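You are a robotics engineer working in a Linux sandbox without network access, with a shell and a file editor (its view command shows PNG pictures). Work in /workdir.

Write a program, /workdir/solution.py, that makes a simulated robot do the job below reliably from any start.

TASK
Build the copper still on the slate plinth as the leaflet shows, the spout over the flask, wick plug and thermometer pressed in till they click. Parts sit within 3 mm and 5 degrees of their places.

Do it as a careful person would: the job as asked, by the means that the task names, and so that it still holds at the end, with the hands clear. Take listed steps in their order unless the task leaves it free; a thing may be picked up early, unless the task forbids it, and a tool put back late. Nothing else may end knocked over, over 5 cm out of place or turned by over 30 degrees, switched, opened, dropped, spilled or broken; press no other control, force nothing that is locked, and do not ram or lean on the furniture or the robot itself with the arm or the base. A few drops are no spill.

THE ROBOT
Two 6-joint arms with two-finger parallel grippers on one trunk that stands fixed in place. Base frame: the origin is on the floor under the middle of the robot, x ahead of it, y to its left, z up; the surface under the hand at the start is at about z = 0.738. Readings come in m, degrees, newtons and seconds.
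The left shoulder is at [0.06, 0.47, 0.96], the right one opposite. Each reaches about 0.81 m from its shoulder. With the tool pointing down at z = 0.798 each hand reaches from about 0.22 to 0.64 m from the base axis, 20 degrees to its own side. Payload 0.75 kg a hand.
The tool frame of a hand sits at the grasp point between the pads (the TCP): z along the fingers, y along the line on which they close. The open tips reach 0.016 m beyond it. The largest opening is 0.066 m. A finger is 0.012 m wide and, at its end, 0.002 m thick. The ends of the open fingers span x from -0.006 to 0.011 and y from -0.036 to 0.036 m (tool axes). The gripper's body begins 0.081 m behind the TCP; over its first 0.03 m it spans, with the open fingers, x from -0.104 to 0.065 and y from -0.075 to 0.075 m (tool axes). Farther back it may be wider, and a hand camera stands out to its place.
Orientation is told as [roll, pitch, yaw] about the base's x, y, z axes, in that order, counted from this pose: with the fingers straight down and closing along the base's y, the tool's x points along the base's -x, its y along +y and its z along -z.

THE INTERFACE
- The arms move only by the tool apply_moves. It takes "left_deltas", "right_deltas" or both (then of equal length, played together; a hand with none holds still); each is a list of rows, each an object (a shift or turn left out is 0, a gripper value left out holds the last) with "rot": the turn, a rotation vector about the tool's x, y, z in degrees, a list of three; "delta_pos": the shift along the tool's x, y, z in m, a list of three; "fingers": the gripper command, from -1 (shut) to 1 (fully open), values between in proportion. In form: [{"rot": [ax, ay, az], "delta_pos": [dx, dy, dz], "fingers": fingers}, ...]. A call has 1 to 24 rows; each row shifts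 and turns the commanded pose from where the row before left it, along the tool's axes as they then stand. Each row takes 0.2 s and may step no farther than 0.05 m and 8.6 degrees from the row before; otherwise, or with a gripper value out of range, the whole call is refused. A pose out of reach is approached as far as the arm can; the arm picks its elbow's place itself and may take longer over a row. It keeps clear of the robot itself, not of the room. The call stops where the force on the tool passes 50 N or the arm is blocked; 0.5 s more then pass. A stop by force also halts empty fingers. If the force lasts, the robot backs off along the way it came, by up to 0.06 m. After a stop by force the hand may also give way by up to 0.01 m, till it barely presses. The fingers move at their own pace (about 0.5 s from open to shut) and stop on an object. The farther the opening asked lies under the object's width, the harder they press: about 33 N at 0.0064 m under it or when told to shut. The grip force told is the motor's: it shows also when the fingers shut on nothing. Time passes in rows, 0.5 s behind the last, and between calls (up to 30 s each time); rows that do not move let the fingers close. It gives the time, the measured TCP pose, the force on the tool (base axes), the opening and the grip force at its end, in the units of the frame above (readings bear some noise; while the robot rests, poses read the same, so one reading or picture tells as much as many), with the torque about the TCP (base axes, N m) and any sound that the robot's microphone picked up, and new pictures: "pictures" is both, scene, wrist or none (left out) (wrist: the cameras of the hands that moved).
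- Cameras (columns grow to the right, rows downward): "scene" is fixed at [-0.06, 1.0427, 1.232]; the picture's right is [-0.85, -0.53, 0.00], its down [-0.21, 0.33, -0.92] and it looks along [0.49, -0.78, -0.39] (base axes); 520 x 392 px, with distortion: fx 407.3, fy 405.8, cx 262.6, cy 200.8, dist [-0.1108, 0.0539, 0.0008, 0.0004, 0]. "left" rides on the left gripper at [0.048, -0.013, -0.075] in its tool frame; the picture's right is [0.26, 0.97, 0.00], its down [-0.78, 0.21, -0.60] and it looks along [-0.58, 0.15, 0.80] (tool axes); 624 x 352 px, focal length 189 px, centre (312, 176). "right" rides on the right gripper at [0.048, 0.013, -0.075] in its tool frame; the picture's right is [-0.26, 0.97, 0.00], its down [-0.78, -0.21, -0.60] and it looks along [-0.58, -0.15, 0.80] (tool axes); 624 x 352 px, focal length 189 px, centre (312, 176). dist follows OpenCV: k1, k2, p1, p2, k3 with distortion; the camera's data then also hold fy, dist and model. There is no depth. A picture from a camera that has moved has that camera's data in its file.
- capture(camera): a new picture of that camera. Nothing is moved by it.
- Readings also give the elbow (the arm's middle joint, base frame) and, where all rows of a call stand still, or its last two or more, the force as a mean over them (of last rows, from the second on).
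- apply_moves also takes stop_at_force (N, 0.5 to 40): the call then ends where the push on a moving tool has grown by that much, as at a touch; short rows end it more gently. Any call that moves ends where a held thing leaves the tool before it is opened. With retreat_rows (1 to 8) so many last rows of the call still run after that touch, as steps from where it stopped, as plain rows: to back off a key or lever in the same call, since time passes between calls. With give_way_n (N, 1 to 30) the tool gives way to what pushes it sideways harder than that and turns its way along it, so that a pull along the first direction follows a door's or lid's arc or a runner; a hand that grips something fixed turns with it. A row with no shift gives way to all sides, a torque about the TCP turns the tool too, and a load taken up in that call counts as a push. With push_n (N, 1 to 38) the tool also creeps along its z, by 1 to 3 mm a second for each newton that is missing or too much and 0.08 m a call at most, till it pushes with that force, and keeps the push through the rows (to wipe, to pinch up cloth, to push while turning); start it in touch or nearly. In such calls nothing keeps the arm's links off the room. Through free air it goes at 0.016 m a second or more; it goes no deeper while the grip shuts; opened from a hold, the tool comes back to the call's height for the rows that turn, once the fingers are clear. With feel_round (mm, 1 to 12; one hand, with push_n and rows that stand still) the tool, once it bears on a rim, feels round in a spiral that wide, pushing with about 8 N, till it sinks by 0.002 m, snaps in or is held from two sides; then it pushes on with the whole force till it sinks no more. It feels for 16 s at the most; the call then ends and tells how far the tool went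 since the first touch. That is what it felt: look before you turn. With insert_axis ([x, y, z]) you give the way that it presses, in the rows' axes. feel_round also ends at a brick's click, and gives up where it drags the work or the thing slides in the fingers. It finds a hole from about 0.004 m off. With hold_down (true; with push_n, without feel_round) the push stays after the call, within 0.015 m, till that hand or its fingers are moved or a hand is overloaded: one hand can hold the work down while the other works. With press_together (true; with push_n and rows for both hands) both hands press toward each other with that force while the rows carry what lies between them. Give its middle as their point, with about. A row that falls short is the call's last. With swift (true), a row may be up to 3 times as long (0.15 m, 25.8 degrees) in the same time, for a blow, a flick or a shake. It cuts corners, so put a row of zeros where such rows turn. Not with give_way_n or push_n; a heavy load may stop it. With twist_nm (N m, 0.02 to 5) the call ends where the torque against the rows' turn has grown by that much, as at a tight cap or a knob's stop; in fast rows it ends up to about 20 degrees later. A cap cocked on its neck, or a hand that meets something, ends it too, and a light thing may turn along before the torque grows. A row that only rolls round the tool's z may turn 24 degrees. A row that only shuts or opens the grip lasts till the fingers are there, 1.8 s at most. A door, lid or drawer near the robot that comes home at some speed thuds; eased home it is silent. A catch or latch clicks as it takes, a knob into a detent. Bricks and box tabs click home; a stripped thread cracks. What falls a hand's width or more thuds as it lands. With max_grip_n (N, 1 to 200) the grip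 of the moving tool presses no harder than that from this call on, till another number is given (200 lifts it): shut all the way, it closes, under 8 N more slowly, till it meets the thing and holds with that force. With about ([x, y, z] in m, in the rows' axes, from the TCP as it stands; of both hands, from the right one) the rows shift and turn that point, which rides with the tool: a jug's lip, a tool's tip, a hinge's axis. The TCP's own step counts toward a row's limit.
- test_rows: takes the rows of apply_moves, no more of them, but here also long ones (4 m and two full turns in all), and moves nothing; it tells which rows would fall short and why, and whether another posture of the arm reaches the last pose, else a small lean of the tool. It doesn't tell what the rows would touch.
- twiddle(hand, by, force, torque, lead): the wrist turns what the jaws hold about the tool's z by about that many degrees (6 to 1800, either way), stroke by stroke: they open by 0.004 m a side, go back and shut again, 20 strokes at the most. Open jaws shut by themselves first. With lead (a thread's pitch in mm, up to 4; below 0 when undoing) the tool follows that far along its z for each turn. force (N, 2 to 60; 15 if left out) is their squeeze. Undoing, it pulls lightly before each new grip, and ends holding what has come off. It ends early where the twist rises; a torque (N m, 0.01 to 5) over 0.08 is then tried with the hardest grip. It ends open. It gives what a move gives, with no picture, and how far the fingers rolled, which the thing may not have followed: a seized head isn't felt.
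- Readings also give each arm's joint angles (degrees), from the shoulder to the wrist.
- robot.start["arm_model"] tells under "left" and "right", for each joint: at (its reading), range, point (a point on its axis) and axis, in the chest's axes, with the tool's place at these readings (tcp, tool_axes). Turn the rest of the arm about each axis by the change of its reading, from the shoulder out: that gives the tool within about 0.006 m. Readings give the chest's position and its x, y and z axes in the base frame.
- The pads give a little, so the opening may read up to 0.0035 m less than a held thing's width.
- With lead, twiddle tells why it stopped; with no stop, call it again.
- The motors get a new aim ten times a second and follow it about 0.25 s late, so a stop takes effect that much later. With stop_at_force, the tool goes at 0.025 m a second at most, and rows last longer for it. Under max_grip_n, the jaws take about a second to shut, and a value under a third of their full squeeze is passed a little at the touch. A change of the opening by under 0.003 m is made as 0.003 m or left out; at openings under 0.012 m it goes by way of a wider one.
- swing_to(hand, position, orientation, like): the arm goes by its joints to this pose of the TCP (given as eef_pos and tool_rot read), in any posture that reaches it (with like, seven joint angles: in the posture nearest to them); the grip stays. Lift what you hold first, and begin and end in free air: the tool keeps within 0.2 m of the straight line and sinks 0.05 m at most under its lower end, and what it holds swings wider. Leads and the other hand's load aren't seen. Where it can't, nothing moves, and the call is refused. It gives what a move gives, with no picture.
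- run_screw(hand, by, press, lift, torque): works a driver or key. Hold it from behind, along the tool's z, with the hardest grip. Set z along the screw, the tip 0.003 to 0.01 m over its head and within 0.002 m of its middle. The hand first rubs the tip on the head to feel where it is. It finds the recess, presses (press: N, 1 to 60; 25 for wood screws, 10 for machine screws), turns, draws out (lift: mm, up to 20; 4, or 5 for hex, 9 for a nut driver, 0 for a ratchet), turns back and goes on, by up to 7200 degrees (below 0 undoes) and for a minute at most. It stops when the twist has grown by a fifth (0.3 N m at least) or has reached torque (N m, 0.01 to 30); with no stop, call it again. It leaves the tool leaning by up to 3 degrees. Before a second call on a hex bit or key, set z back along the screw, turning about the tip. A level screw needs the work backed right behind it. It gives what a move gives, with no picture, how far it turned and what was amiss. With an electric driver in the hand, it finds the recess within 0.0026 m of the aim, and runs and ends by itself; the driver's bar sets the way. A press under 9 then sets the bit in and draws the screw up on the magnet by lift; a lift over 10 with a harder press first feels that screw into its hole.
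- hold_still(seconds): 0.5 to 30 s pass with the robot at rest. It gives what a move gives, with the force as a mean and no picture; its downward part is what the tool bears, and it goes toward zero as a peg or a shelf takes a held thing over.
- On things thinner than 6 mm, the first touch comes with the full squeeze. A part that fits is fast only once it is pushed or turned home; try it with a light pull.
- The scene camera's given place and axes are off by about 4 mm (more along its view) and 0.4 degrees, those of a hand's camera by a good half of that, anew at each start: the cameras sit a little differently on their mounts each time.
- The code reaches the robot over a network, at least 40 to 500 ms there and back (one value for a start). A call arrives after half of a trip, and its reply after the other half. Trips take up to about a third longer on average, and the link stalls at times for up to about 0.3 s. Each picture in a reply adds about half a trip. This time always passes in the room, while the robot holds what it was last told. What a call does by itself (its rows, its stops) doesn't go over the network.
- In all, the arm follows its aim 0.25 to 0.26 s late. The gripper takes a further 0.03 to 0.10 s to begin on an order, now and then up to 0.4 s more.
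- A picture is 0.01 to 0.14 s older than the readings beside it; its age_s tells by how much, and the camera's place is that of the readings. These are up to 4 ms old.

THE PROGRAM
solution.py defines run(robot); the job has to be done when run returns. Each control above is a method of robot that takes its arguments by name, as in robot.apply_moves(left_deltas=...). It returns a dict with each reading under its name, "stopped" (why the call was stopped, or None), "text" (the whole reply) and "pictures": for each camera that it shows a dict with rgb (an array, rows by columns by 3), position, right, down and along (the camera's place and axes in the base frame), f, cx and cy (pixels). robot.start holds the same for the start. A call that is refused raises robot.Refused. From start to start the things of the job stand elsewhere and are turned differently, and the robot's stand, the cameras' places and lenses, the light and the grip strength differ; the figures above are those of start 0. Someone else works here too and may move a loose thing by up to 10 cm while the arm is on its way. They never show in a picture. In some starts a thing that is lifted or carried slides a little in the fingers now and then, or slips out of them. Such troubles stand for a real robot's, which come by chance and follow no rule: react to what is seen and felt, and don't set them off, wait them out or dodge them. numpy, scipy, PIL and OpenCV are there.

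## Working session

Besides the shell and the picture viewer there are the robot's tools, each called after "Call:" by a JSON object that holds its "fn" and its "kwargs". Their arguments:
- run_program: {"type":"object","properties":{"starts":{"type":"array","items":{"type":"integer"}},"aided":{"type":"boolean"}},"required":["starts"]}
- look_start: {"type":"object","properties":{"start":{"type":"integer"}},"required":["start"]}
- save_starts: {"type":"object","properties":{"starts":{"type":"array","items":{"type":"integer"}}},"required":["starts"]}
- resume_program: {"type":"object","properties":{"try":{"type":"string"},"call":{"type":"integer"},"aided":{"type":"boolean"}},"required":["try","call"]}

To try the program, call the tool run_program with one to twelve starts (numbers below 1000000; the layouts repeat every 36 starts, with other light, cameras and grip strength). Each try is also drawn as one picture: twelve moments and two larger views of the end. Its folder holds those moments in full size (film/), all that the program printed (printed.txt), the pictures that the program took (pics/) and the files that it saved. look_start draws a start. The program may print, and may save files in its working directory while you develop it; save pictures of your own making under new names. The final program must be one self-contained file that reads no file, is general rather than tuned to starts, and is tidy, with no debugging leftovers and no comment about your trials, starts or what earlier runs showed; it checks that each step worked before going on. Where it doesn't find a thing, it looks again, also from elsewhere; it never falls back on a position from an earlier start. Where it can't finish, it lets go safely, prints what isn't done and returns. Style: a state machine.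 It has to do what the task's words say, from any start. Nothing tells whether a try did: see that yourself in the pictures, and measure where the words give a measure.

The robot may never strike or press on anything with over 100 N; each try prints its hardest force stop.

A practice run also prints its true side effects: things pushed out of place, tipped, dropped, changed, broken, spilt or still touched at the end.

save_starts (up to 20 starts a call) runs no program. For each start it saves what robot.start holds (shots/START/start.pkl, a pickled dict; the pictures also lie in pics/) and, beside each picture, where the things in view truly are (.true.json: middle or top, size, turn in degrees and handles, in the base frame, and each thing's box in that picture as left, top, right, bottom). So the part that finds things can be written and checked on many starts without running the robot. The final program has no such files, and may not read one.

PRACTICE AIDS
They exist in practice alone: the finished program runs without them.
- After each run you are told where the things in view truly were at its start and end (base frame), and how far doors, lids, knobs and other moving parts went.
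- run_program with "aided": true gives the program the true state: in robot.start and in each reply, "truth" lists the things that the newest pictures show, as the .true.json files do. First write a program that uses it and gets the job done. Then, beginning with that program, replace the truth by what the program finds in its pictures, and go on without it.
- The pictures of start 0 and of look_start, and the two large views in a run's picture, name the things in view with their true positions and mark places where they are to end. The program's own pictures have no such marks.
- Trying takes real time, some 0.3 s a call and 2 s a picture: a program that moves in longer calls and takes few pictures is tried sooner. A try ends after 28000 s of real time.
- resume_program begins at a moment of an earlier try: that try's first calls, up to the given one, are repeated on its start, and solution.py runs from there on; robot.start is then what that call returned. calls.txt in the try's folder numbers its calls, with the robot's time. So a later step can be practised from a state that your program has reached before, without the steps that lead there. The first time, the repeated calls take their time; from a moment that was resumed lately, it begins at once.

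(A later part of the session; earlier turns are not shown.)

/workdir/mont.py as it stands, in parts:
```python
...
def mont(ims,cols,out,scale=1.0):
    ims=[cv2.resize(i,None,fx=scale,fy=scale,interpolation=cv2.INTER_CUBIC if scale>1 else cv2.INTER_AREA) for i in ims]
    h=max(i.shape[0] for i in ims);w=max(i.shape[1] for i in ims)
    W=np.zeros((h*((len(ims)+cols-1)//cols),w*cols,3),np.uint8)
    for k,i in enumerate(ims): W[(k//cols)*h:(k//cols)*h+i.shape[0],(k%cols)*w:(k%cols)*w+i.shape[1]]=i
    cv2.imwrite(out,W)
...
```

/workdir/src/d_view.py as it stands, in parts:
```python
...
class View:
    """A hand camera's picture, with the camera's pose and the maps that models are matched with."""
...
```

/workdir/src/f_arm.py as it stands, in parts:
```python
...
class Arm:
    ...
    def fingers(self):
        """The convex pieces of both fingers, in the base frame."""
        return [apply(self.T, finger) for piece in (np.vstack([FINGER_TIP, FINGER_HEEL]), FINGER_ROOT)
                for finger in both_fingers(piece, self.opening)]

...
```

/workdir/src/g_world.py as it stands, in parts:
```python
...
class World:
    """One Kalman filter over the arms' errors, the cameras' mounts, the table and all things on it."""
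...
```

```bash
cd /workdir && cat src/i_find.py src/j_job.py
```

```text
# ---------------------------------------------------------------- finding things

def ramp(x, low, high):
    return np.clip((x - low) / (high - low), 0, 1)


def tints(view):
    """Redness, blueness and lightness of each pixel."""
    r, g, b = cv2.split(np.log(view.smooth + 8))
    return cv2.merge([r - g, b - g, (r + g + b) / 3])


def judge_colours(views, floor):
    """Gives each of one camera's views maps of how well its pixels suit each stuff, judged against the table's colour."""
    spots = np.stack(np.meshgrid(np.arange(0.3, 0.66, 0.02), np.arange(-0.5, 0.5, 0.02), [floor]), -1).reshape(-1, 3)
    maps = [tints(view) for view in views]
    shown = [view.look_up(tint, uv[seen]) for view, tint in zip(views, maps) for uv, seen in [view.project(spots)]]
    hues = np.vstack(shown)[:, :2]
    alike = cdist(hues[::4], hues) < 0.04
    hue = np.median(hues[alike[alike.sum(1).argmax()]], axis=0)
    lights = [tint[np.linalg.norm(tint[:, :2] - hue, axis=1) < 0.06, 2] for tint in shown]
    for view, tint, light in zip(views, maps, lights):
        red, blue, light = cv2.split(tint - np.r_[hue, np.median(light if len(light) > 20 else np.hstack(lights))])
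        warm = ramp(red, 0.15, 0.3) * (0.4 + 0.6 * ramp(blue + red, -0.25, 0.05))
        grey = ramp(red, 0.36, 0.26) * ramp(blue, 0.05, 0.11)
        suits = {COPPER: warm, WOOD: warm, BOARD: warm, SLATE: grey * ramp(light, -0.5, -0.25),
                 BRASS: ramp(red, 0.08, 0.16) * ramp(blue + 0.8 * red, 0.25, -0.1),
                 IRON: ramp(red, 0.4, 0.3) * ramp(light - 2 * blue, -0.4, -0.7), GLASS: grey * ramp(light, -0.5, -0.25),
                 WHITE: grey * ramp(light, 0.1, 0.45), STEEL: ramp(red, 0.4, 0.3) * (0.5 + 0.5 * grey),
                 TABLE: ramp(np.hypot(red, blue), 0.12, 0.07) * ramp(light, -1.0, -0.7)}
        view.colours = np.dstack([suits[stuff] for stuff in sorted(suits)]).astype(np.float32)


def colour_score(views, points, stuff):
    """How well the views show the stuffs at the points, averaged over the last axis."""
    total, count = 0.0, 0.3 * len(stuff)
    for view in views:
        uv, seen = view.project(points)
        ij = np.round(uv).astype(np.int32) * seen[..., None]
        total, count = total + (view.colours[ij[..., 1], ij[..., 0], stuff] * seen).sum(-1), count + seen.sum(-1)
    return total / count


def resting_poses(shape, keyed):
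    """The poses in which a shape stays put on a level top, with its middle over the origin; upright first."""
    if keyed:
        z, a = np.linspace(-1, 1, 2000), np.arange(2000) * 2.39996
    else:
        z, a = -np.cos(np.radians(np.arange(181))), np.zeros(181)
    downs = np.c_[np.sqrt(1 - z * z) * np.cos(a), np.sqrt(1 - z * z) * np.sin(a), z]
    lowest = (np.vstack([shape.points, shape.creases[:, :3]]) @ downs.T).max(0)
    height = lowest - downs @ shape.points.mean(0)
    stable = height <= np.where(downs @ downs.T > (0.93 if keyed else 0.995), height, np.inf).min(1)
    poses = [pose(lowest[k] * UP, turn_between(downs[k], -UP)) for k in np.flatnonzero(stable | (z == -1))]
    return [shifted(T, -apply(T, shape.middle) * [1, 1, 0]) for T in poses]


class Finder:
    """Looks for things all over the table, in several views at once."""
    CELL = 0.007

    def __init__(self, world, views):
        self.world, self.views, self.floor = world, views, world.table.T[2, 3]
        self.grid = np.stack(np.meshgrid(np.arange(0.14, 0.88, self.CELL), np.arange(-0.68, 0.68, self.CELL),
                                         [self.floor], indexing="ij"), -1)[:, :, 0]
        for tray in (world.things["plinth"], world.things["holder"]):
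            if tray.known:
                top = tray.shape.solids[0].high
                self.grid[(np.abs(apply(inv(tray.T), self.grid)) < top)[..., :2].all(-1), 2] += top[2]

    def overlaps(self, body):
        points = apply(body.T, body.shape.points[::5])
        for other in self.world.bodies(self.world.things[body.name]):
            if np.linalg.norm(other.middle - body.middle) < other.shape.radius + body.shape.radius:
                local = apply(inv(other.T), points)
                within = other.name not in ("plinth", "holder", "pipe") and np.linalg.norm(other.middle - body.middle) < 0.03
                if within or np.mean(other.shape.distance(local, 0.003) < 0.001) > 0.3:
                    return True
        return False

    def guesses(self, thing, rest, spins, count):
        """Poses like rest, turned by one of the spins, at which the colours suit the thing."""
        shape = thing.shape
        weight = np.where(shape.stuff == STEEL, 0.1, 1.0) * (1.3 + shape.normals @ rest[2, :3])
        weight /= np.sqrt(np.bincount(shape.stuff, weight)[shape.stuff])
        k = RANDOM.choice(len(weight), 48, replace=False, p=weight / weight.sum())
        turned = (apply(rest, shape.points[k]) @ rot(2, spins).transpose(0, 2, 1)).astype(np.float32)
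        grid = self.grid.astype(np.float32)
        score = colour_score(self.views, grid[:, :, None] + turned[RANDOM.integers(len(spins), size=48), np.arange(48)],
                             shape.stuff[k])
        around = cv2.GaussianBlur(score, (0, 0), min(shape.radius, 0.05) / self.CELL).ravel()
        best = np.argsort(0.6 * around - score.ravel())[:700]
        spots = grid.reshape(-1, 3)[best]
        score = colour_score(self.views, spots[:, None, None] + turned, shape.stuff[k]) - 0.6 * around[best, None]
        while count and score.max() > 0.1:
            i, j = np.unravel_index(np.argmax(score), score.shape)
            body = thing.body.at(pose(spots[i], rot(2, spins[j])) @ rest)
            score[np.ix_(np.linalg.norm(spots - spots[i], axis=1) < 0.025, np.abs(wrap(spins - spins[j])) < 100)] = 0
            if not self.overlaps(body):
                count -= 1
                yield body

    def weigh(self, body, spin):
        """Fits a guess to the views that show it best; gives how well it is borne out, and the fitted body."""
        others, pivot = self.world.bodies(self.world.things[body.name]), body.middle
        near = sorted(self.views, key=lambda view: np.linalg.norm(view.camera[:3, 3] - pivot) -
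                      0.5 * view.project(apply(body.T, body.shape.points[::20]))[1].mean())[:5]
        shown = [(view, edges) for view in near for edges in [Edges(view, body, others, cell=1.8)] if len(edges) >= 15]
        if not shown:
            return 0.0, body
        step = np.zeros(6)
        for reach, blur in ((1.0, 3), (0.35, 1.2)):
            steps = step + RANDOM.uniform(-reach, reach, (500, 6)) * [0.011, 0.011, 0, 0, 0, math.radians(spin)]
            step = steps[np.argmax(sum(scan(view, edges, steps, pivot, blur) for view, edges in shown))]
        body = body.at(nudged(body.T, step, pivot))
        matches = [m for m in (fit(view, body, scatter(1.5, 0.7), others) for view, _ in shown) if m]
        weights = np.sqrt([m.count for m in matches])
        support = weights @ [m.merit for m in matches] / (weights.sum() + 3)
        k = np.flatnonzero(body.shape.normals @ body.T[2, :3] > -0.5)[::3]
        colour = colour_score(near, apply(body.T, body.shape.points[k]), body.shape.stuff[k])
        self.last = support, colour
        return support * math.sqrt(colour), body

    def best(self, thing, toppled):
        """The most likely pose of the thing and how well it is borne out."""
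        keyed, holder = thing.name in ("plinth", "holder", "cooler", "pipe"), self.world.things["holder"]
        rests = resting_poses(thing.shape, keyed)[thing.name == "pipe":None if toppled else 1]
        results = [(0.0, thing.body)]
        for rest in rests:
            turns = keyed or abs(rest[2, 2]) < 0.99
            spin = min(40, 1.0 / thing.shape.radius) * turns
            for guess in self.guesses(thing, rest, np.arange(0, 360 if turns else 1, 12), 8 if turns else 5):
                results.append(self.weigh(guess, spin))
        if thing.name == "pipe" and holder.known:
            results.append(self.weigh(thing.body.at(holder.T @ PIPE_IN_HOLDER), 3))
        self.results = results
        return max(results, key=lambda result: result[0])


# ---------------------------------------------------------------- the job

SURVEY = [(0.27, 0.43, 0), (0.43, 0.41, 12), (0.45, 0.22, 18), (0.28, 0.22, 0), (0.29, 0.02, 12), (0.45, 0.04, 36)]


def next_try(misses):
    """The offset (mm) at which a part most likely goes into its seat, after it bore on the rim at the misses."""
    spots = np.stack(np.meshgrid(*[np.linspace(-4, 4, 21)] * 2), -1).reshape(-1, 2)
    chance = np.exp(-0.5 * (spots ** 2).sum(1) / 1.1 ** 2) + 0.01
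    for miss in misses:
        chance *= 1 - 0.85 * np.exp(-0.5 * ((spots - miss) ** 2).sum(1) / 0.9 ** 2)
    return spots[np.argmax(np.exp(-0.5 * cdist(spots, spots) ** 2 / 0.9 ** 2) @ chance)]


class Job:
    """The state machine. Each state is a method that gives the next one."""

    def __init__(self, robot):
        self.world = World(robot)
        self.step = self.leg = self.spin = None
        self.eyes, self.misses, self.clicked = [], [], set()
        self.attempts = {step.name: 0 for step in STEPS}

    def run(self, state):
        while state:
            try:
                state = state()
            except Trouble as trouble:
                print("trouble:", trouble)
                state = self.recover

    @property
    def part(self):
        return self.world.things[self.step.name]

    # Getting about.

    def space(self, arm, *partner_at):
        world = self.world
        return Space(world, arm, arm.opening, world.bodies(arm.load), arm.load, [world.other(arm).angles, *partner_at])

    def go(self, arm, angles):
        arm.travel(self.space(arm).route(angles))

    def park(self, arm):
        if np.abs(arm.angles - REST).max() > 8:
            self.go(arm, REST)

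    def watch(self, arm, point, partner_goal):
        """Takes the arm to where its camera shows the point; False if there is no such place."""
        world, partner = self.world, self.world.other(arm)
        arm.grip(WIDEST)
        space = self.space(arm, partner_goal)
        screens = [b for b in space.bodies if b.shape.distance(apply(inv(b.T), point[None]), 1.0)[0] > 0.035]
        middles, radii = space.partner[:, :3], space.partner[:, 3]
        for tried, (q, eye) in enumerate(viewpoints(world, arm, space, point, point - partner.camera.T[:3, 3])):
            sight = np.linspace(eye, point, 20)[:17]
            aside = unit(np.cross(UP, point - eye)) * 0.015
            if tried > 150 or hidden(eye, point + np.array([-aside, 0 * aside, aside]), screens).any():
                continue
            if (cdist(sight, middles) - radii).min() > 0.004:
                try:
                    route = space.route(q)
                except Trouble:
                    continue
                arm.travel(route)
                return True
        return False

    # The states.

    def survey(self):
        """Measures the cameras' mounts and looks over the table."""
        world = self.world
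        for arm in world.arms:
            arm.grip(WIDEST)
            world.measure_mount(arm)
            arm.follow([REST])
        return self.choose

    def choose(self):
        """Picks the next step of the leaflet and plans the part's way."""
        self.step = next((step for step in STEPS if not self.world.things[step.name].built), None)
        if self.step is None:
            return self.finish
        self.attempts[self.step.name] += 1
        if self.attempts[self.step.name] > 6:
            return self.finish
        self.leg = plan(self.world, self.step)
        return self.approach

    def approach(self):
        """Goes over the part and sees that it is still there."""
        world, part, arm = self.world, self.part, self.leg.arm
        self.park(world.other(arm))
        arm.grip(open_for(self.step))
        planned = part.body.middle
        self.go(arm, arm.solve_near(shifted(part.T @ self.leg.grip, pick_rise(self.step) * UP), self.leg.pick))
        if not world.look(arm, {part: scatter(8, 1, 0.3, 10)})[1].get(part):
            raise Trouble(f"the {part.name} is not where it was")
        return self.grasp if np.linalg.norm(part.body.middle - planned) < 0.008 else self.choose

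    def grasp(self):
        """Brings the open fingers down round the part and shuts them."""
        world, step, part, arm = self.world, self.step, self.part, self.leg.arm
        pad, near = pad_point(step), (pick_rise(step) - 0.016) * UP
        arm.line(shifted(part.T @ self.leg.grip, near))
        world.look(arm)
        arm.settle(shifted(part.T @ self.leg.grip, near), pad, 0.8, 2.0, 1.2)
        arm.line(shifted(part.T @ self.leg.grip, 0.002 * UP), pace=0.3)
        arm.settle(part.T @ self.leg.grip, pad, 1.0, 0.9, 1.0)
        arm.grip(0.0)
        if not -5.5 < arm.opening / MM - step.width < 2.5:
            raise Trouble(f"the fingers missed the {part.name}")
        world.take(arm, part, pad)
        return self.lift

    def lift(self):
        """Lifts the part and sees how it sits in the fingers."""
        arm = self.leg.arm
        arm.line(shifted(arm.T, pick_rise(self.step) * UP))
        self.world.look(arm)
        return self.carry

    def goal(self, gap=0.0, aside=(0, 0)):
        """The tool's pose that holds the part so many mm over and beside its goal."""
        T = seat_pose(self.world, self.step) if self.leg.final else self.leg.goal
        return shifted(T @ self.spin @ inv(self.part.local), np.r_[aside, gap] * MM)

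    def carry(self):
        """Takes the part over its goal."""
        step, leg, arm = self.step, self.leg, self.leg.arm
        goal, rise = (seat_pose(self.world, step), seat_rise(step)) if leg.final else (leg.goal, pick_rise(step))
        self.spin, leg.place = plan_carry(self.world, step, arm, goal, rise)
        self.go(arm, arm.solve_near(self.goal(rise / MM), leg.place))
        self.world.look(arm)
        return self.align if leg.final else self.set_down

    def foot(self):
        """The point of the held part that has to meet its seat, in the tool frame."""
        return apply(self.part.local, [0, 0, 0.042 if self.step.name == "pipe" else 0])

    def offset(self):
        """Where the foot of the held part is, from its goal (mm)."""
        arm = self.leg.arm
        return -arm.miss(self.goal(), apply(arm.T, self.foot()))[:3] / MM

    def look_with_all(self):
        for eye in self.eyes:
            self.world.look(eye)

    def align(self):
        """Brings the part down close to its seat, with both cameras on it."""
        world, step, arm = self.world, self.step, self.leg.arm
        helper = world.other(arm)
        rim = apply(self.goal(step.depth + 3), self.foot())
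        self.eyes, self.misses = [arm], []
        if self.watch(helper, rim, self.leg.place):
            self.eyes.append(helper)
            world.look(helper)
        for gap in [step.depth + step.over + 9] + [step.depth + 9] * (step.over > 10):
            arm.line(self.goal(gap), pace=0.3)
            arm.settle(self.goal(gap), self.foot(), 1.2, 2.5)
            self.look_with_all()
        return self.insert

    def hover(self, gap, level, aside, across, **options):
        """Holds the part at that gap so that the shoulder alone will take it to aside at that level (all mm)."""
        arm = self.leg.arm
        slope = arm.slope(self.foot())
        arm.settle(self.goal(gap, aside + slope * (gap - level)), self.foot(), across, 1.6,
                   0.35 if self.step.name == "pipe" else 0.8, slope, **options)

    def sink_to(self, gap):
        return self.leg.arm.sink(self.foot(), (self.offset()[2] - gap) * MM)

    def insert(self):
        """Lines the part up just over its seat and takes it past the rim."""
        step, arm = self.step, self.leg.arm
        aside = next_try(self.misses)
        arm.line(self.goal(step.depth + 7, aside + 7 * arm.slope(self.foot())), pace=0.2)
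        arm.follow([arm.angles + [0, 0.3, 0, 0, 0, 0]], pace=0.2)
        self.look_with_all()
        self.hover(step.depth + 4, step.depth, aside, 0.45)
        if self.sink_to(-5 if step.clicks else step.depth - 3) and step.clicks:
            return self.press
        return self.lower if self.offset()[2] < step.depth - 3 else self.retry

    def retry(self):
        """The part bore on the rim: lifts it for a try a little to the side."""
        step = self.step
        self.misses.append(self.offset()[:2])
        self.leg.arm.line(self.goal(max(self.offset()[2], step.depth) + 9), pace=0.3)
        if len(self.misses) > 9:
            raise Trouble(f"the {step.name} does not go in")
        self.look_with_all()
        return self.insert

    def lower(self):
        """Lowers the part in its seat, using its play to keep the whole build true to the leaflet."""
        world, step, arm = self.world, self.step, self.leg.arm
        aside = (drawn_place(world, step) - seat_pose(world, step))[:2, 3] / MM
        aside *= min(1.0, 0.9 / (np.linalg.norm(aside) + 1e-9))
        while self.offset()[2] > 7:
            gap = self.offset()[2]
            arm.line(self.goal(max(gap - 9, 3.5), aside), pace=0.15, learn=False)
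            if self.offset()[2] > gap - 1.5 and self.sink_to(gap - 3):
                return self.retry
        self.hover(max(self.offset()[2], 2.5), 0, aside, 0.5, tries=5, learn=False)
        self.sink_to(-6)
        return self.release if self.offset()[2] < min(0.55 * step.depth, 5) else self.retry

    def press(self):
        """Presses the held part down till it clicks."""
        arm = self.leg.arm
        anchor, start = arm.T, self.offset()[2]
        for _ in range(18):
            heard = arm.push(3.5, apply(arm.T, self.foot()), anchor)
            gap, force = self.offset()[2], arm.bearing()
            if "snap" in heard or "click" in heard:
                self.clicked.add(self.step.name)
                arm.push(2.0, apply(arm.T, self.foot()), anchor)
                return self.release
            if force > 42 or force > 16 and gap > max(start - 0.8, self.step.depth - 3.5):
                break
        return self.retry

    def set_down(self):
        """Puts the part on the table, to grip it anew."""
        arm = self.leg.arm
        arm.line(self.goal(7), pace=0.3)
        self.hover(4.5, 0, np.zeros(2), 2.0)
        if not self.sink_to(-8):
            raise Trouble(f"nothing bears the {self.step.name}")
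        self.eyes = [arm]
        return self.release

    def release(self):
        """Lets go and draws the fingers up."""
        world, step, part, arm = self.world, self.step, self.part, self.leg.arm
        arm.command([arm.q + arm.lead.mean(0)], pace=0.3)
        arm.grip(open_for(step))
        world.leave(arm, world.things[step.base] if self.leg.final else world.table)
        world.loosen(part, scatter(0.8, 1.5, 2.0, 0.5))
        if self.leg.final:
            seat = seat_pose(world, step)
            upright = turn_between(part.T[:3, 2], seat[:3, 2]) @ part.T[:3, :3]
            world.tie(part, part.parent, pose(seat[:3, 3], upright), seat[:3, 3], scatter(0.8, 0.3, 0.4, 100))
        arm.line(shifted(arm.T, pick_rise(step) * UP), pace=0.3)
        return self.check

    def check(self):
        """Sees that the part sits as it should."""
        world, step, part = self.world, self.step, self.part
        looks = [world.look(eye) for eye in self.eyes]
        moved = world.stray(part, [view for view, _ in looks])
        if moved is not None:
            world.put(part, moved, scatter(1.5, 1.5), part.parent)
        if self.leg.final:
            seat = seat_pose(world, step)
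            part.built = (np.linalg.norm(part.T[:3, 3] - seat[:3, 3]) < 3 * MM and angle_between(part.T[:3, 2], UP) < 4
                          and not (step.keyed and angle_between(part.T[:3, 0], seat[:3, 0]) > 3.5)
                          and step.clicks == (step.name in self.clicked))
        return self.choose

    def recover(self):
        return None

    def finish(self):
        """Takes the hands clear and tells what is left undone."""
        for arm in self.world.arms:
            self.park(arm)
        missing = [step.name for step in STEPS if not self.world.things[step.name].built]
        print("Not done: " + ", ".join(missing) if missing else "The still is built.")
        return None


def run(robot):
    job = Job(robot)
    job.run(job.survey)
```

```bash
cd /workdir && cat build.py exp/devrun.py ov.py d1.py ed.py dev.py; ls runs
```

```text
import sys,glob
src=''.join(open(f).read() for f in sorted(glob.glob('/workdir/src/[a-z]_*.py')))
if sys.argv[1]!='final':
    src+=open('/workdir/exp/truth.py').read()+open('/workdir/exp/devrun.py').read().replace('#DEVOPTS','\n'.join(sys.argv[2:]))
open('/workdir/solution.py','w').write(src)


# ======================= development wrapper
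import pickle, time, os, json, traceback
np.set_printoptions(precision=1, suppress=True, linewidth=170)
DEV=dict(aided=True, resume=None, stop=None)
#DEVOPTS

def overlay(view, bodies, k=2):
    im=cv2.resize((255*(view.rgb[:,:,::-1]/255.)**.75).astype(np.uint8),None,fx=k,fy=k,interpolation=cv2.INTER_CUBIC)
    for b in bodies:
        e=Edges(view,b,[o for o in bodies if o is not b]); s=e.support(view)
        for (x,y),q in zip((e.uv+.5)*k-.5,s): cv2.circle(im,(int(round(x)),int(round(y))),0,(255,255,0) if q>.4 else (255,0,255),-1)
    return im[::-1,::-1].copy()

class Logged:
    def __init__(s, robot):
        s.r=robot; s.start=robot.start; s.Refused=robot.Refused; s.log=[]; s.n=0; s.truth={}; s.fresh={}; s.pic=None; s.t=0
        s.see(robot.start)
    def see(s,r):
        if r.get('truth'):
            s.fresh=true_poses(r['truth']); s.truth.update(s.fresh); s.raw=r['truth']
    def __getattr__(s, name):
        if name.startswith('__'): raise AttributeError(name)
        def f(**k):
            try: r=getattr(s.r,name)(**k)
            except s.Refused as e: print('  REFUSED',name,str(e)[:300]); raise
            s.n+=1; s.t=r.get('time_s',s.t)
            if name=='capture': s.see(r); s.pic=r['pictures'][k['camera']]
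            if r.get('stopped') or 'out of reach' in r['text']: print('  STOPPED',s.n,r.get('stopped'),[l for l in r['text'].split('\n') if 'reach' in l])
            snd=[l for l in r['text'].split('\n') if 'sound' in l.lower() or 'heard' in l.lower() or 'click' in l.lower() or 'thud' in l.lower()]
            if snd: print('  SOUND',s.n,snd)
            s.log.append((s.n,name,k,{a:b for a,b in r.items() if a!='pictures'})); return r
        return f

LOOKS=[]; NOTES=[]
def _note(self,thing,m): NOTES.append((thing.name,None if m is None else (round(float(m.support),2),m.count,round(m.surprise))))
World.note=_note
_look=World.look
def look(self,arm,slack=None):
    NOTES.clear(); t0=time.process_time(); view,seen=_look(self,arm,slack); R=self.robot; t1=time.process_time()
    LOOKS.append(dict(n=R.n,hand=arm.hand,pic=R.pic,camera=view.camera,clear=(view.clear>0),bodies={b.name:b.T for b in self.bodies()},truth=dict(R.fresh),raw=getattr(R,'raw',None),state=STATE[0],q=[a.q for a in self.arms],opening=[a.opening for a in self.arms],tools=[a.T for a in self.arms],mounts=[a.camera.local for a in self.arms],floor=self.table.T[2,3],step=JOB[0].step and JOB[0].step.name))
    l=LOOKS.pop(); l['clear']=cv2.imencode('.png',l['clear'].astype(np.uint8))[1]; l['pic']=dict(l['pic'],rgb=cv2.imencode('.png',l['pic']['rgb'])[1]); os.makedirs('looks',exist_ok=True); pickle.dump(l,open(f'looks/{R.n:04d}.pkl','wb'))
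    j=JOB[0]; focus=[j.step.name,j.step.base] if j.step else []
    o=' '.join(f'{n[:4]}{m}' for n,m in NOTES if n in focus or (m and m[0]<.3 and m[1]>50))
    if j.step and j.step.name in R.fresh:
        ref='plinth' if STATE[0] in('approach','grasp','lift') else j.step.base
        if ref in R.truth:
            e=(j.part.T[:3,3]-self.things[ref].T[:3,3])-(R.truth[j.step.name][:3,3]-R.truth[ref][:3,3]); o+=f' | err vs {ref[:4]} {e*1e3}'
        o+=f" tilt {angle_between(j.part.T[:3,2],UP):.1f}/{[t['tilt'] for t in R.raw if NAME.get(t['name'])==j.step.name]}"
    print(f'   look {R.n} {arm.hand[0]} {t1-t0:.1f}s',o.replace(', ',','))
    return view,seen
World.look=look
_settle=Arm.settle
def settle(self,goal,point,*a,**k):
    n=self.robot.n; r=_settle(self,goal,point,*a,**k); m=self.miss(goal,apply(self.T,point)); print(f'   settle {self.robot.n-n}x',m[:3]*1e3,np.degrees(m[3:])); return r
Arm.settle=settle
_line=Arm.line
def line(self,goal,pace=.5,learn=True):
    _line(self,goal,pace,learn)
    if not learn: m=self.miss(goal,self.T[:3,3]); print(f'   line {self.robot.n} at',JOB[0].offset(),f'behind {-m[2]*1e3:.1f}','F',self.wrench[:3])
Arm.line=line
_push=Arm.push
def push(self,force,point,anchor):
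    r=_push(self,force,point,anchor); print(f'   push {self.robot.n} at',JOB[0].offset(),f'F {self.bearing():.1f} {self.wrench[2]}'); return r
Arm.push=push
_sink=Arm.sink; _command=Arm.command; TRACE=[]
def command(self,aims,pace=1.):
    r=_command(self,aims,pace)
    if TRACE: TRACE.append('%.1f,%.1f,%.1f(o%.2f F%.1f)'%(*JOB[0].offset(),self.aim[1]-self.q[1]-self.lead[0,1],self.bearing()))
    return r
Arm.command=command
def sink(self,point,drop):
    TRACE.append('%.1f,%.1f,%.1f(F%.1f)'%(*JOB[0].offset(),self.bearing()))
    try: r=_sink(self,point,drop); print(f'   sink {self.robot.n} {r}',*TRACE); return r
    finally: TRACE.clear()
Arm.sink=sink
_travel=Arm.travel
def travel(self,route):
    _travel(self,route); print(f'   travel {self.hand[0]} {len(route)} ->',np.round(self.angles),'off',self.angles-route[-1])
Arm.travel=travel
_stray=World.stray
def stray(self,thing,views):
    r=_stray(self,thing,views)
    if r is not None: print('   stray',(r[:3,3]-thing.T[:3,3])*1e3,angle_between(r[:3,2],thing.T[:3,2]))
    R=self.robot; st=JOB[0].step
    if st.name in R.fresh and st.base in R.truth: print('   true seat',(R.truth[st.name][:3,3]-R.truth[st.base][:3,3])@R.truth['plinth'][:3,:3]*1e3,'model',st.seat[:3,3]*1e3,'vs plinth',(apply(inv(R.truth['plinth']),R.truth[st.name][:3,3])-(inv(self.things['plinth'].T)@drawn_place(self,st))[:3,3])*1e3,'est',(thing.T[:3,3]-drawn_place(self,st)[:3,3])@R.truth['plinth'][:3,:3]*1e3)
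    return r
World.stray=stray
STATE=['']; JOB=[None]

def aided_survey(self):
    world=self.world; R=world.robot
    for arm in world.arms:
        arm.grip(WIDEST); print('mount',world.measure_mount(arm),(arm.camera.local-MOUNT[arm.hand])[:3,3]*1e3); arm.follow([REST])
    z=np.median([T[2,3] for n,T in R.truth.items() if T[2,2]>.9 and n!='pipe'])
    world.table.local[2,3]=z; world.P[world.table.index,world.table.index]=scatter(0,0,height=1)
    def sync():
        for n,T in R.truth.items():
            if not world.things[n].known:
                T=T.copy()
                if T[2,2]>.9 and n!='pipe': T[2,3]=world.table.T[2,3]
                world.put(world.things[n],T,scatter(8,.15,.3,1) if n=='leaflet' else scatter(1,.15,.3,1) if T[2,2]>.9 else scatter(1,6,1))
    sync()
    for arm in world.arms:
        s=1 if arm.hand=='left' else -1
        for x,y,p in SURVEY[::-1]:
            g=np.array([x,s*y,.965]); arm.follow([arm.solve_near(pose(g,rot(2,heading(g-arm.shoulder))@rot(1,180-p)),REST)])
            view=world.picture(arm); sync(); pl=world.things['plinth']
            if pl.known and np.sqrt(np.trace(world.doubt(pl,arm.camera,pl.body.middle)[:3,:3]))>.008:
                bs=world.bodies(); Es=[Edges(view,b,[o for o in bs if o is not b],cell=4) for b in bs]; E=Es[0]
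                E.points=np.vstack([e.points for e in Es]); E.normal=np.vstack([e.normal for e in Es]); piv=arm.T[:3,3]
                H=-arm.camera.jacobian(piv); S=H@world.P@H.T+scatter(1,.1)
                st=max((search(view,E,S,piv,20) for _ in range(3)),key=lambda st:scan(view,E,st[None],piv,1.2)[0]); world.update(H,S+scatter(2,.4),st)
            world.look(arm)
        arm.follow([REST]); print(arm.hand,'errors',arm.errors[:12],arm.errors[12:]*1e3)
    print('unknown',[n for n,t in world.things.items() if not t.known])
    return self.choose
def aided_recover(self):
    world=self.world; R=world.robot; self.troubles=getattr(self,'troubles',0)+1
    if self.troubles>6 or self.leg is None: return None
    arm=self.leg.arm; part=self.part; print('   opening',arm.opening,'load',arm.load and arm.load.name)
    if arm.load and arm.opening/MM>self.step.width-6: return None
    if arm.load: world.leave(arm,world.table); part.known=False
    arm.grip(open_for(self.step)); arm.line(shifted(arm.T,.06*UP))
    for a in world.arms:
        self.park(a)
    for a in world.arms:
        s=1 if a.hand=='left' else -1; g=np.array([.33,s*.2,1.08]); self.go(a,a.solve_near(pose(g,rot(2,heading(g-a.shoulder))@rot(1,160)),REST)); world.look(a)
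        for n,T in R.fresh.items():
            T=world.things['plinth'].T@inv(R.truth['plinth'])@T; t=world.things[n]
            if n!='leaflet' and (not t.known or np.linalg.norm(t.body.middle-t.body.at(T).middle)>.008):
                print('   REFOUND',n,(t.body.at(T).middle-t.body.middle)*1e3,'tilt',angle_between(T[:3,2],UP)); world.put(t,T,scatter(2,1)); t.built=False
        world.look(a); self.park(a)
    return self.choose if part.known else None
def run(robot):
    R=Logged(robot)
    import sys,types; m=types.ModuleType(__name__); m.__dict__.update(globals()); sys.modules[__name__]=m
    if DEV['resume']:
        job,name,R.truth=pickle.load(open(DEV['resume'],'rb')); job.world.robot=R
        for n,t in job.world.things.items(): t.shape=SHAPES[n]
        if job.step: job.step=[s for s in STEPS if s.name==job.step.name][0]
        for a in job.world.arms: a.robot=R
        R.n=int(DEV['resume'].split('ck_')[1].split('_')[0])
    else: job=Job(R); name='survey'
    JOB[0]=job
    if DEV['aided']: Job.survey=aided_survey; Job.recover=aided_recover
    os.makedirs('ck',exist_ok=True); t0=time.time()
    try:
        state=getattr(job,name)
        while state:
            name=state.__name__.replace('aided_',''); STATE[0]=name
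            print(f"{name} {job.step.name if job.step else ''} call {R.n} t={R.t:.0f} real={time.time()-t0:.0f}"+(f' {job.leg.arm.hand} final={job.leg.final} cost={job.leg.cost:.1f} q={np.round(job.leg.pick)}' if name=='approach' else ''))
            job.world.robot=None
            for a in job.world.arms: a.robot=None
            for t in job.world.things.values(): t.shape=None
            try: pickle.dump((job,name,R.truth),open(f'ck/ck_{R.n}_{name}.pkl','wb'))
            except Exception as e: print('no ck',e)
            for n,t in job.world.things.items(): t.shape=SHAPES[n]
            job.world.robot=R
            for a in job.world.arms: a.robot=R
            if DEV['stop'] and job.step and (job.step.name,name)==tuple(DEV['stop']): break
            try: state=state()
            except Trouble as t: print('TROUBLE',t); state=job.recover
    except Exception: print(traceback.format_exc())
    finally:
        pickle.dump(R.log,open('log.pkl','wb'))
from dev import *
def pic(l): return dict(l['pic'],rgb=cv2.imdecode(l['pic']['rgb'],1))
def looks(run): return [pickle.load(open(f,'rb')) for f in sorted(glob.glob(sorted(glob.glob(f'/workdir/runs/{run}')+glob.glob(f'/workdir/runs/{run}_*'))[0]+'/looks/*.pkl'))]
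def mkview(l):
    v=View(pic(l),l['camera']); c=cv2.imdecode(l['clear'],0)
    v.clear=np.minimum(cv2.distanceTransform(c,cv2.DIST_L2,3),99); v.ridges*= (v.clear>3)[...,None]
    return v
def bodies(l): return [Body(n,SHAPES[n],T) for n,T in l['bodies'].items()]
def crop(v,point,half=50,k=5,bs=(),gamma=.7,dots=True):
    uv=v.pixels(apply(inv(v.camera),point)); x,y=np.round(uv).astype(int)
    pad=cv2.copyMakeBorder(v.rgb,400,400,400,400,cv2.BORDER_CONSTANT)
    x=int(np.clip(x,-300,900)); y=int(np.clip(y,-300,650))
    im=pad[y+400-half:y+400+half,x+400-half:x+400+half]
    im=cv2.resize((255*(im[:,:,::-1]/255.)**gamma).astype(np.uint8),None,fx=k,fy=k,interpolation=cv2.INTER_CUBIC)
    if dots:
      for b in bs:
        e=Edges(v,b,[o for o in bs if o is not b]); s=e.support(v)
        for (a,c),q in zip((e.uv-[x-half,y-half]+.5)*k-.5,s): cv2.circle(im,(int(round(a)),int(round(c))),1 if k>3 else 0,(255,255,0) if q>.4 else (255,0,255),-1)
    return im[::-1,::-1].copy()
def label(im,t):
    cv2.putText(im,str(t),(3,14),0,.5,(0,255,255)); return im
if __name__=='__main__':
    run,name,half,k=sys.argv[1],sys.argv[2],int(sys.argv[3]),int(sys.argv[4]); ns=[int(a) for a in sys.argv[5:] if a.isdigit()]
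    L=looks(run); ims=[]
    for l in L:
        if l['n'] in ns:
            v=mkview(l); bs=bodies(l); p=[b for b in bs if b.name==name][0].middle
            if 'both' in sys.argv: ims.append(label(crop(v,p,half,k,bs,dots=False),l['n']))
            ims.append(label(crop(v,p,half,k,bs,dots='raw' not in sys.argv),l['n']))
    mont(ims,max(1,1600//(2*half*k)),'v/o.png')
from ov import *
class R:
    def __init__(s,k): s.start=pickle.load(open(f'shots/{k%36}/start.pkl','rb'))
ORDER=['plinth','holder','pipe','boiler','cooler','coil','pillar','stove','dome','column','flask','burner','sieve','thermometer','wick']
if __name__=='__main__':
  if sys.argv[1]=='rests':
    for n in ORDER[2:]: print(n,[round(angle_between(T[:3,2],UP)) for T in resting_poses(SHAPES[n],n in('cooler','pipe'))])
    sys.exit()
  for r in sys.argv[1:]:
    L=looks(r)[:12]; V=[mkview(l) for l in L]; W=World(R(int(r.split('start')[1]))); W.table.local[2,3]=L[-1]['floor']; B=L[-1]['bodies']
    judge_colours(V[:6],L[-1]['floor']); judge_colours(V[6:],L[-1]['floor']); o=[]; t00=time.time()
    for n in ORDER:
        t0=time.time(); F=Finder(W,V); s,b=F.best(W.things[n],n in('wick','thermometer')); tb=b.at(B[n])
        wrong=max([q for q,c in F.results if np.linalg.norm(c.middle-tb.middle)>.015]+[0]); e=np.linalg.norm(b.middle-tb.middle)*1e3
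        o.append(f'{n[:4]} {s:.2f}/{wrong:.2f}'+(f' ERR{e:.0f}' if e>4 else '')+(f' YAW{angle_between(b.T[:3,0],tb.T[:3,0]):.0f}' if n in('plinth','holder','cooler','pipe') and angle_between(b.T[:3,0],tb.T[:3,0])>4 else ''))
        W.put(W.things[n],B[n],scatter(1,1))
    print(r,f'{time.time()-t00:.0f}s',' | '.join(o),flush=True)
def sub(f,a,b):
    f=f if '/' in f else [g for g in __import__('glob').glob('/workdir/src/*.py') if g.split('/')[-1].startswith(f)][0]
    s=open(f).read(); assert s.count(a)==1,(f,a,s.count(a)); open(f,'w').write(s.replace(a,b))
def between(f,a,b,new):
    f=f if '/' in f else [g for g in __import__('glob').glob('/workdir/src/*.py') if g.split('/')[-1].startswith(f)][0]
    s=open(f).read(); assert s.count(a)==1,(f,a,s.count(a)); i=s.index(a); j=s.index(b,i+1) if b else len(s); open(f,'w').write(s[:i]+new+s[j:])
# loads the program's pieces for offline work
import os; os.environ.setdefault('OMP_NUM_THREADS','1'); os.environ.setdefault('OPENBLAS_NUM_THREADS','1')
import pickle,json,glob,time,sys
for f in sorted(glob.glob('/workdir/src/[a-z]_*.py')): exec(compile(open(f).read(),f,'exec'))
exec(open('/workdir/exp/truth.py').read())
from mont import mont
from lay import layout
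np.set_printoptions(precision=2,suppress=True,linewidth=170)
003_start2
004_start4
005_start4
007_start7
008_start27
009_start30
010_start30
011_start30
012_start30
013_start18
014_start18
014_start9
015_start1
015_start2
015_start3
015_start4
016_start0
016_start12
016_start16
016_start25
016_start5
016_start9
```

```bash
cd /workdir && cat exp/truth.py lay.py mont.py t12.py; du -sh runs/* | tail -8; df -h . | tail -1
```

```text
NAME={'slate plinth':'plinth','brass burner':'burner','black stove ring':'stove','copper boiler':'boiler','brass sieve':'sieve','copper column':'column','onion dome':'dome','wooden pillar':'pillar','copper cooler':'cooler','cooling coil':'coil','receiving flask':'flask','swan neck pipe':'pipe','wick plug':'wick','round thermometer':'thermometer','pipe holder':'holder','leaflet':'leaflet'}
def true_pose(t):
    n=NAME[t['name']]; c=np.array(t['centre'],float); R=rot(2,t['yaw'])
    if t['tilt']>8:
        R=R@rot(1,-t['tilt']); return pose(c-R[:,2]*t['size'][2]/2,R)
    c[2]-=t['size'][2]/2
    if n=='cooler': c-=R[:,0]*0.0225
    if n=='leaflet': c+=R[:,0]*0
    if n=='pipe': c-=R[:,0]*0.0595
    return pose(c,R)
def true_poses(things):
    P={NAME[t['name']]:true_pose(t) for t in things if t['name'] in NAME}
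    return P
def full_layout(s):
    import glob,json
    P={}
    for k in (s%36,s%36+36,s%36+72,s):
        for f in glob.glob(f'/workdir/shots/{k}/pics/*.true.json'): P.update(true_poses(json.load(open(f))['things']))
    z=P['plinth'][2,3]
    if 'holder' not in P: P['holder']=P['pipe']@at(59.5,-25,-12)
    return P
import json,glob,numpy as np
def layout(s):
    T={}
    for f in glob.glob(f'/workdir/shots/{s}/pics/*.true.json'):
        for t in json.load(open(f))['things']: T[t['name']]=t
    return T
import sys,cv2,numpy as np
def mont(ims,cols,out,scale=1.0):
    ims=[cv2.resize(i,None,fx=scale,fy=scale,interpolation=cv2.INTER_CUBIC if scale>1 else cv2.INTER_AREA) for i in ims]
    h=max(i.shape[0] for i in ims);w=max(i.shape[1] for i in ims)
    W=np.zeros((h*((len(ims)+cols-1)//cols),w*cols,3),np.uint8)
    for k,i in enumerate(ims): W[(k//cols)*h:(k//cols)*h+i.shape[0],(k%cols)*w:(k%cols)*w+i.shape[1]]=i
    cv2.imwrite(out,W)
if __name__=='__main__':
    out,cols,scale=sys.argv[1],int(sys.argv[2]),float(sys.argv[3])
    ims=[]
    for f in sys.argv[4:]:
        i=cv2.imread(f)
        if i.shape[1]==624: i=i[::-1,::-1].copy()
        cv2.putText(i,f.split('/')[-1][:-4],(3,12),0,0.4,(0,255,255));ims.append(i)
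    mont(ims,cols,out,scale)
from dev import *
class R:
    def __init__(s,k): s.start=pickle.load(open(f'shots/{k}/start.pkl','rb'))
def mk(s):
    W=World(R(s)); P=full_layout(s); W.table.local[2,3]=P['plinth'][2,3]
    if 'leaflet' not in P: P['leaflet']=pose([.69,.42,P['plinth'][2,3]],rot(2,-90))
    for n,T in P.items(): W.put(W.things[n],T,scatter(1,1))
    return W
if __name__=='__main__':
  for s in map(int,sys.argv[1:]):
    W=mk(s); out=[]; t0=time.time()
    for st in STEPS:
        th=W.things[st.name]; o=''
        for k in range(3):
            try: leg=plan(W,st)
            except Trouble: o+='FAIL'; break
            p=180-math.degrees(math.atan2(leg.grip[:3,:3][2,0]*-1,leg.grip[2,2])); 
            o+=f'{leg.arm.hand[0].upper()}{wrap(p):.0f}({leg.cost:.0f})'
            W.put(th,leg.goal,scatter(1,1))
            if leg.final: break
        W.put(th,seat_pose(W,st),scatter(1,1)); out.append(f'{st.name[:4]}:{o}')
    print(s,' '.join(out),f'{time.time()-t0:.0f}s',flush=True)
1.4M	runs/015_start3
1.3M	runs/015_start4
65M	runs/016_start0
61M	runs/016_start12
82M	runs/016_start16
68M	runs/016_start25
72M	runs/016_start5
90M	runs/016_start9
/dev/vda        252G  2.2G   80G   3% /
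```

View /workdir/start0/pics/000_scene.png

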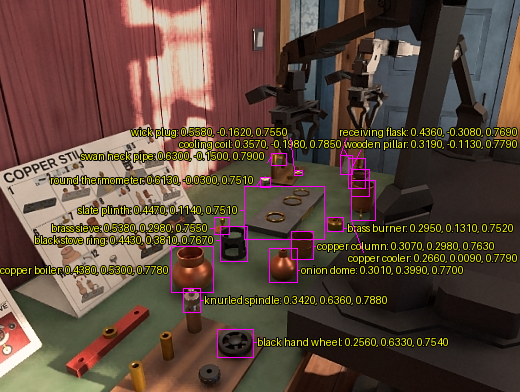

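View /workdir/v/layouts.png

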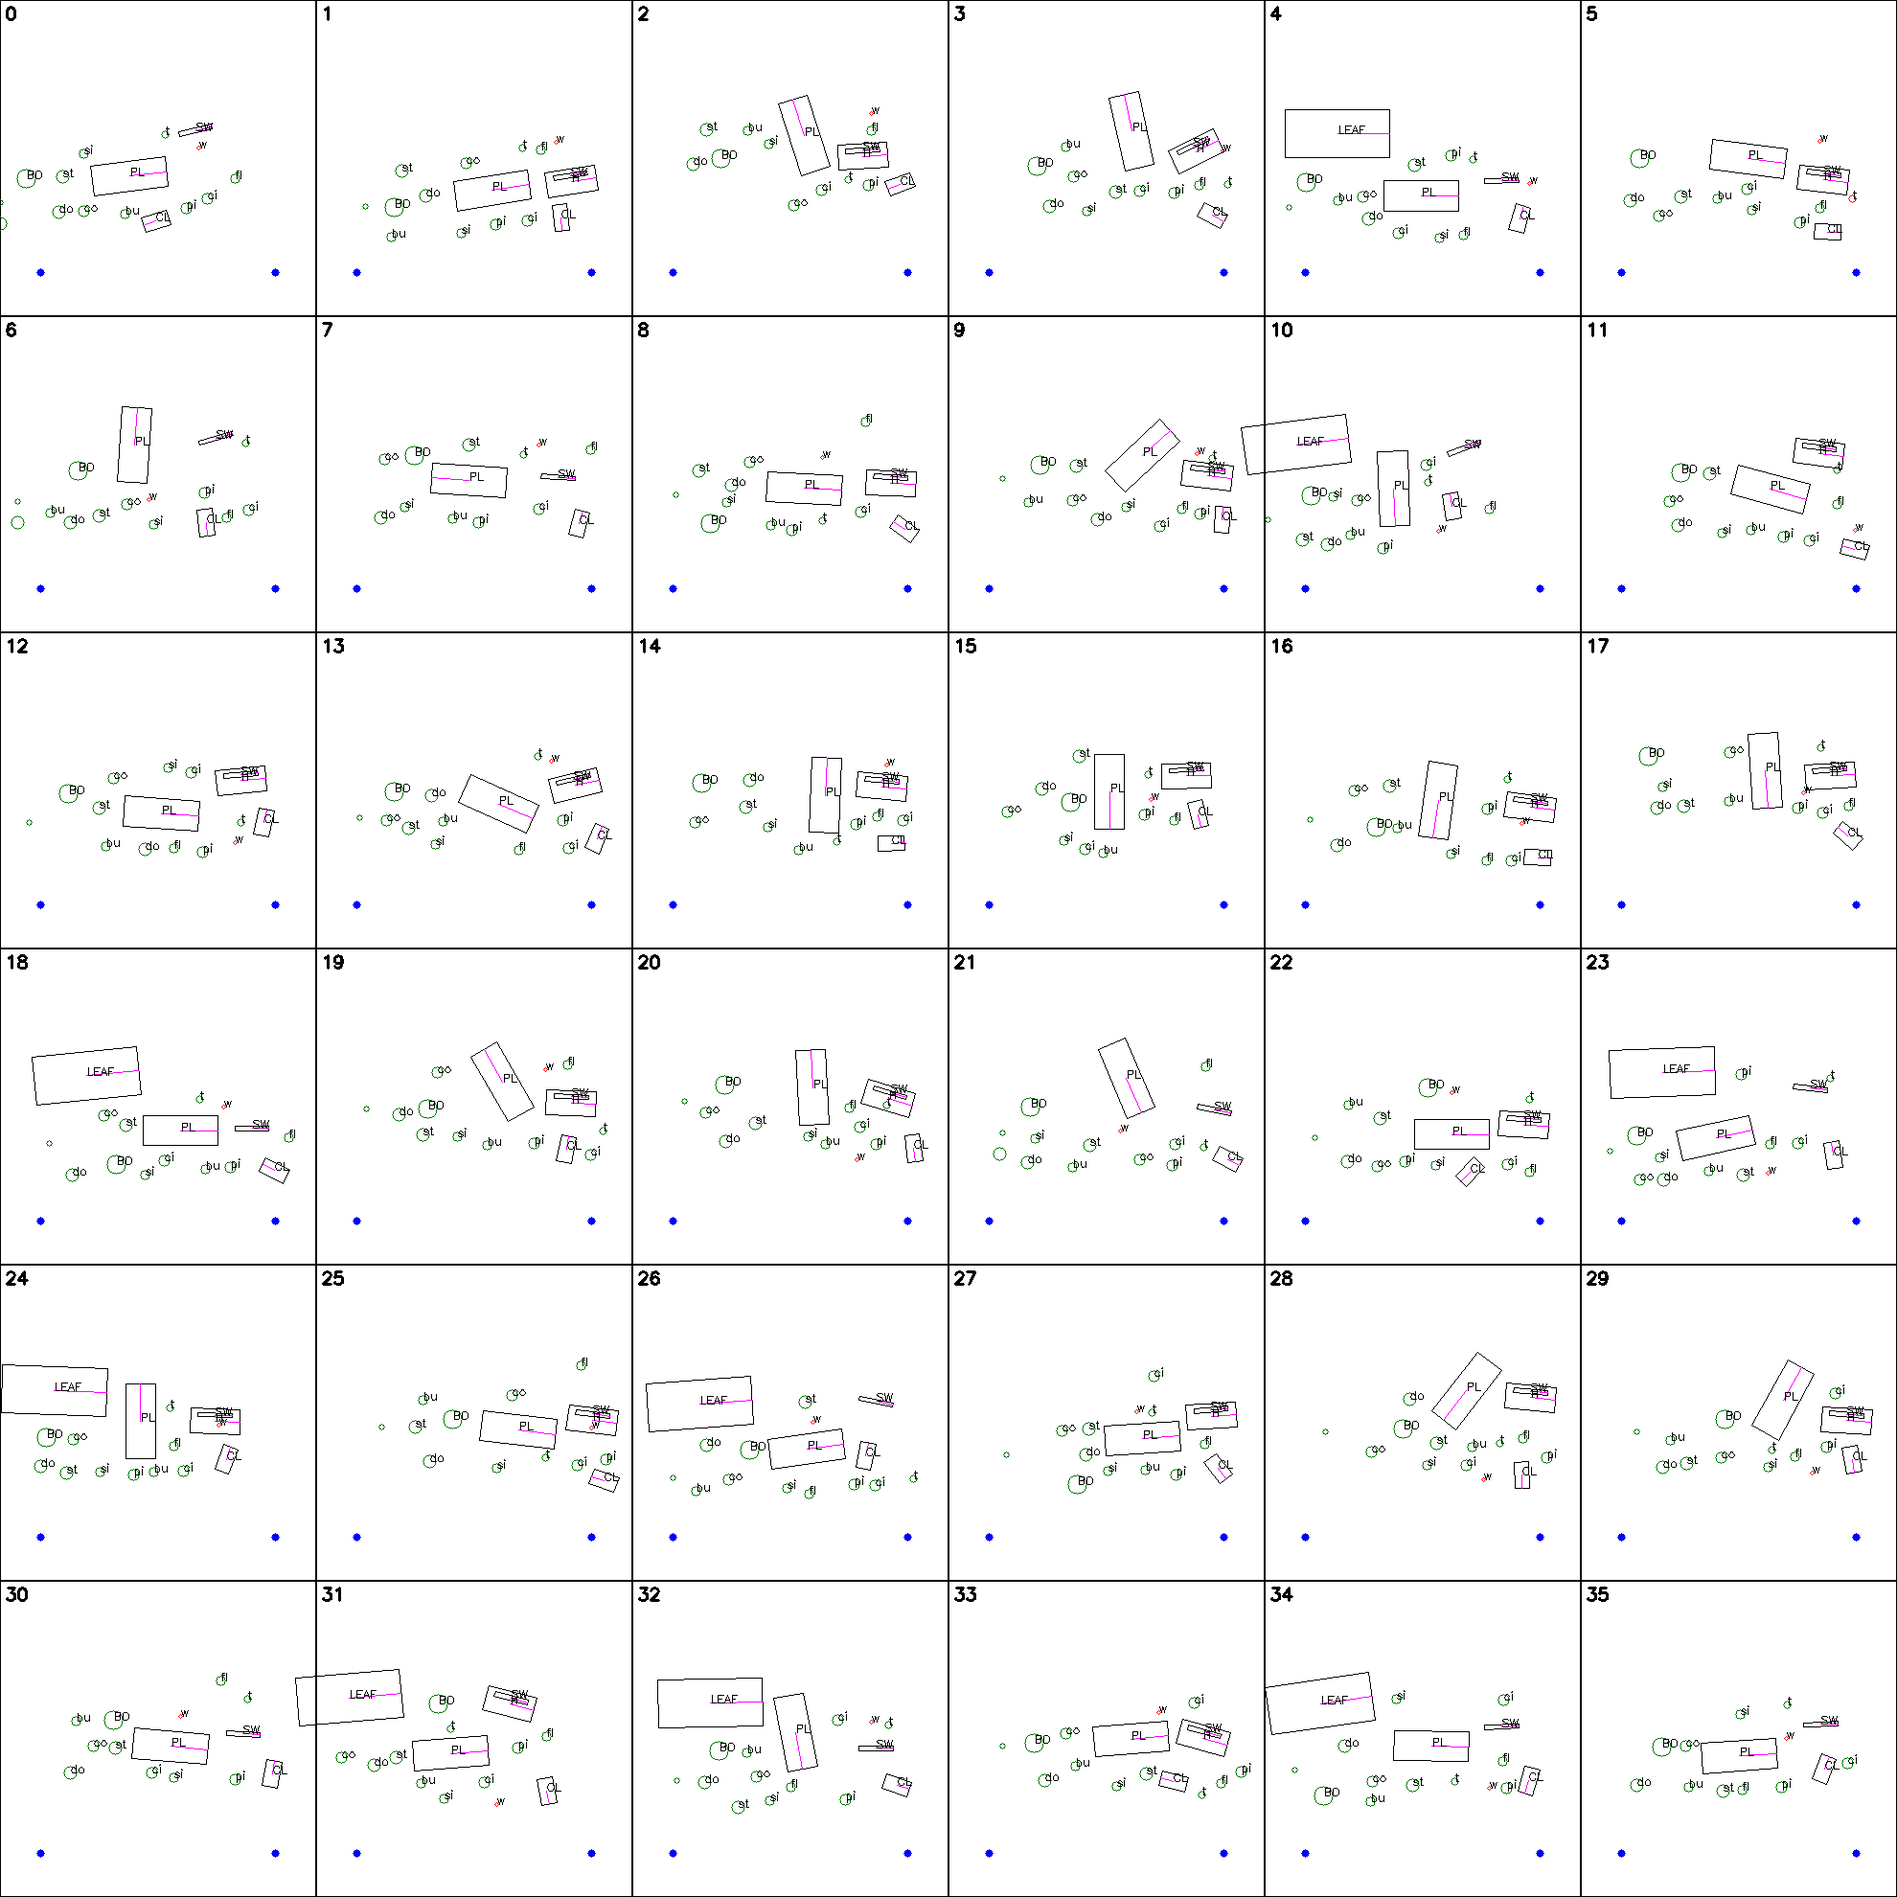

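```bash
cd /workdir && cat > t15.py <<'E'
from dev import *
S=pickle.load(open('shots/0/start.pkl','rb'))
class R: start=S
W=World(R); a=W.arms[1]; ims=[]
for op in (.066,.03,0):
    a.opening=op; v=View(S['pictures']['right'],a.camera.T,a.fingers()); im=S['pictures']['right']['rgb'][:,:,::-1].copy()
    if op<.06: im[:]=200
    im[v.clear==0]//=3; ims.append(im[::-1,::-1].copy()); print((v.clear>0).mean())
mont(ims,3,'v/o.png',.8)
E
python t15.py
```

```text
0.641968057983683
0.6264477709790209
0.7110285547785548
```

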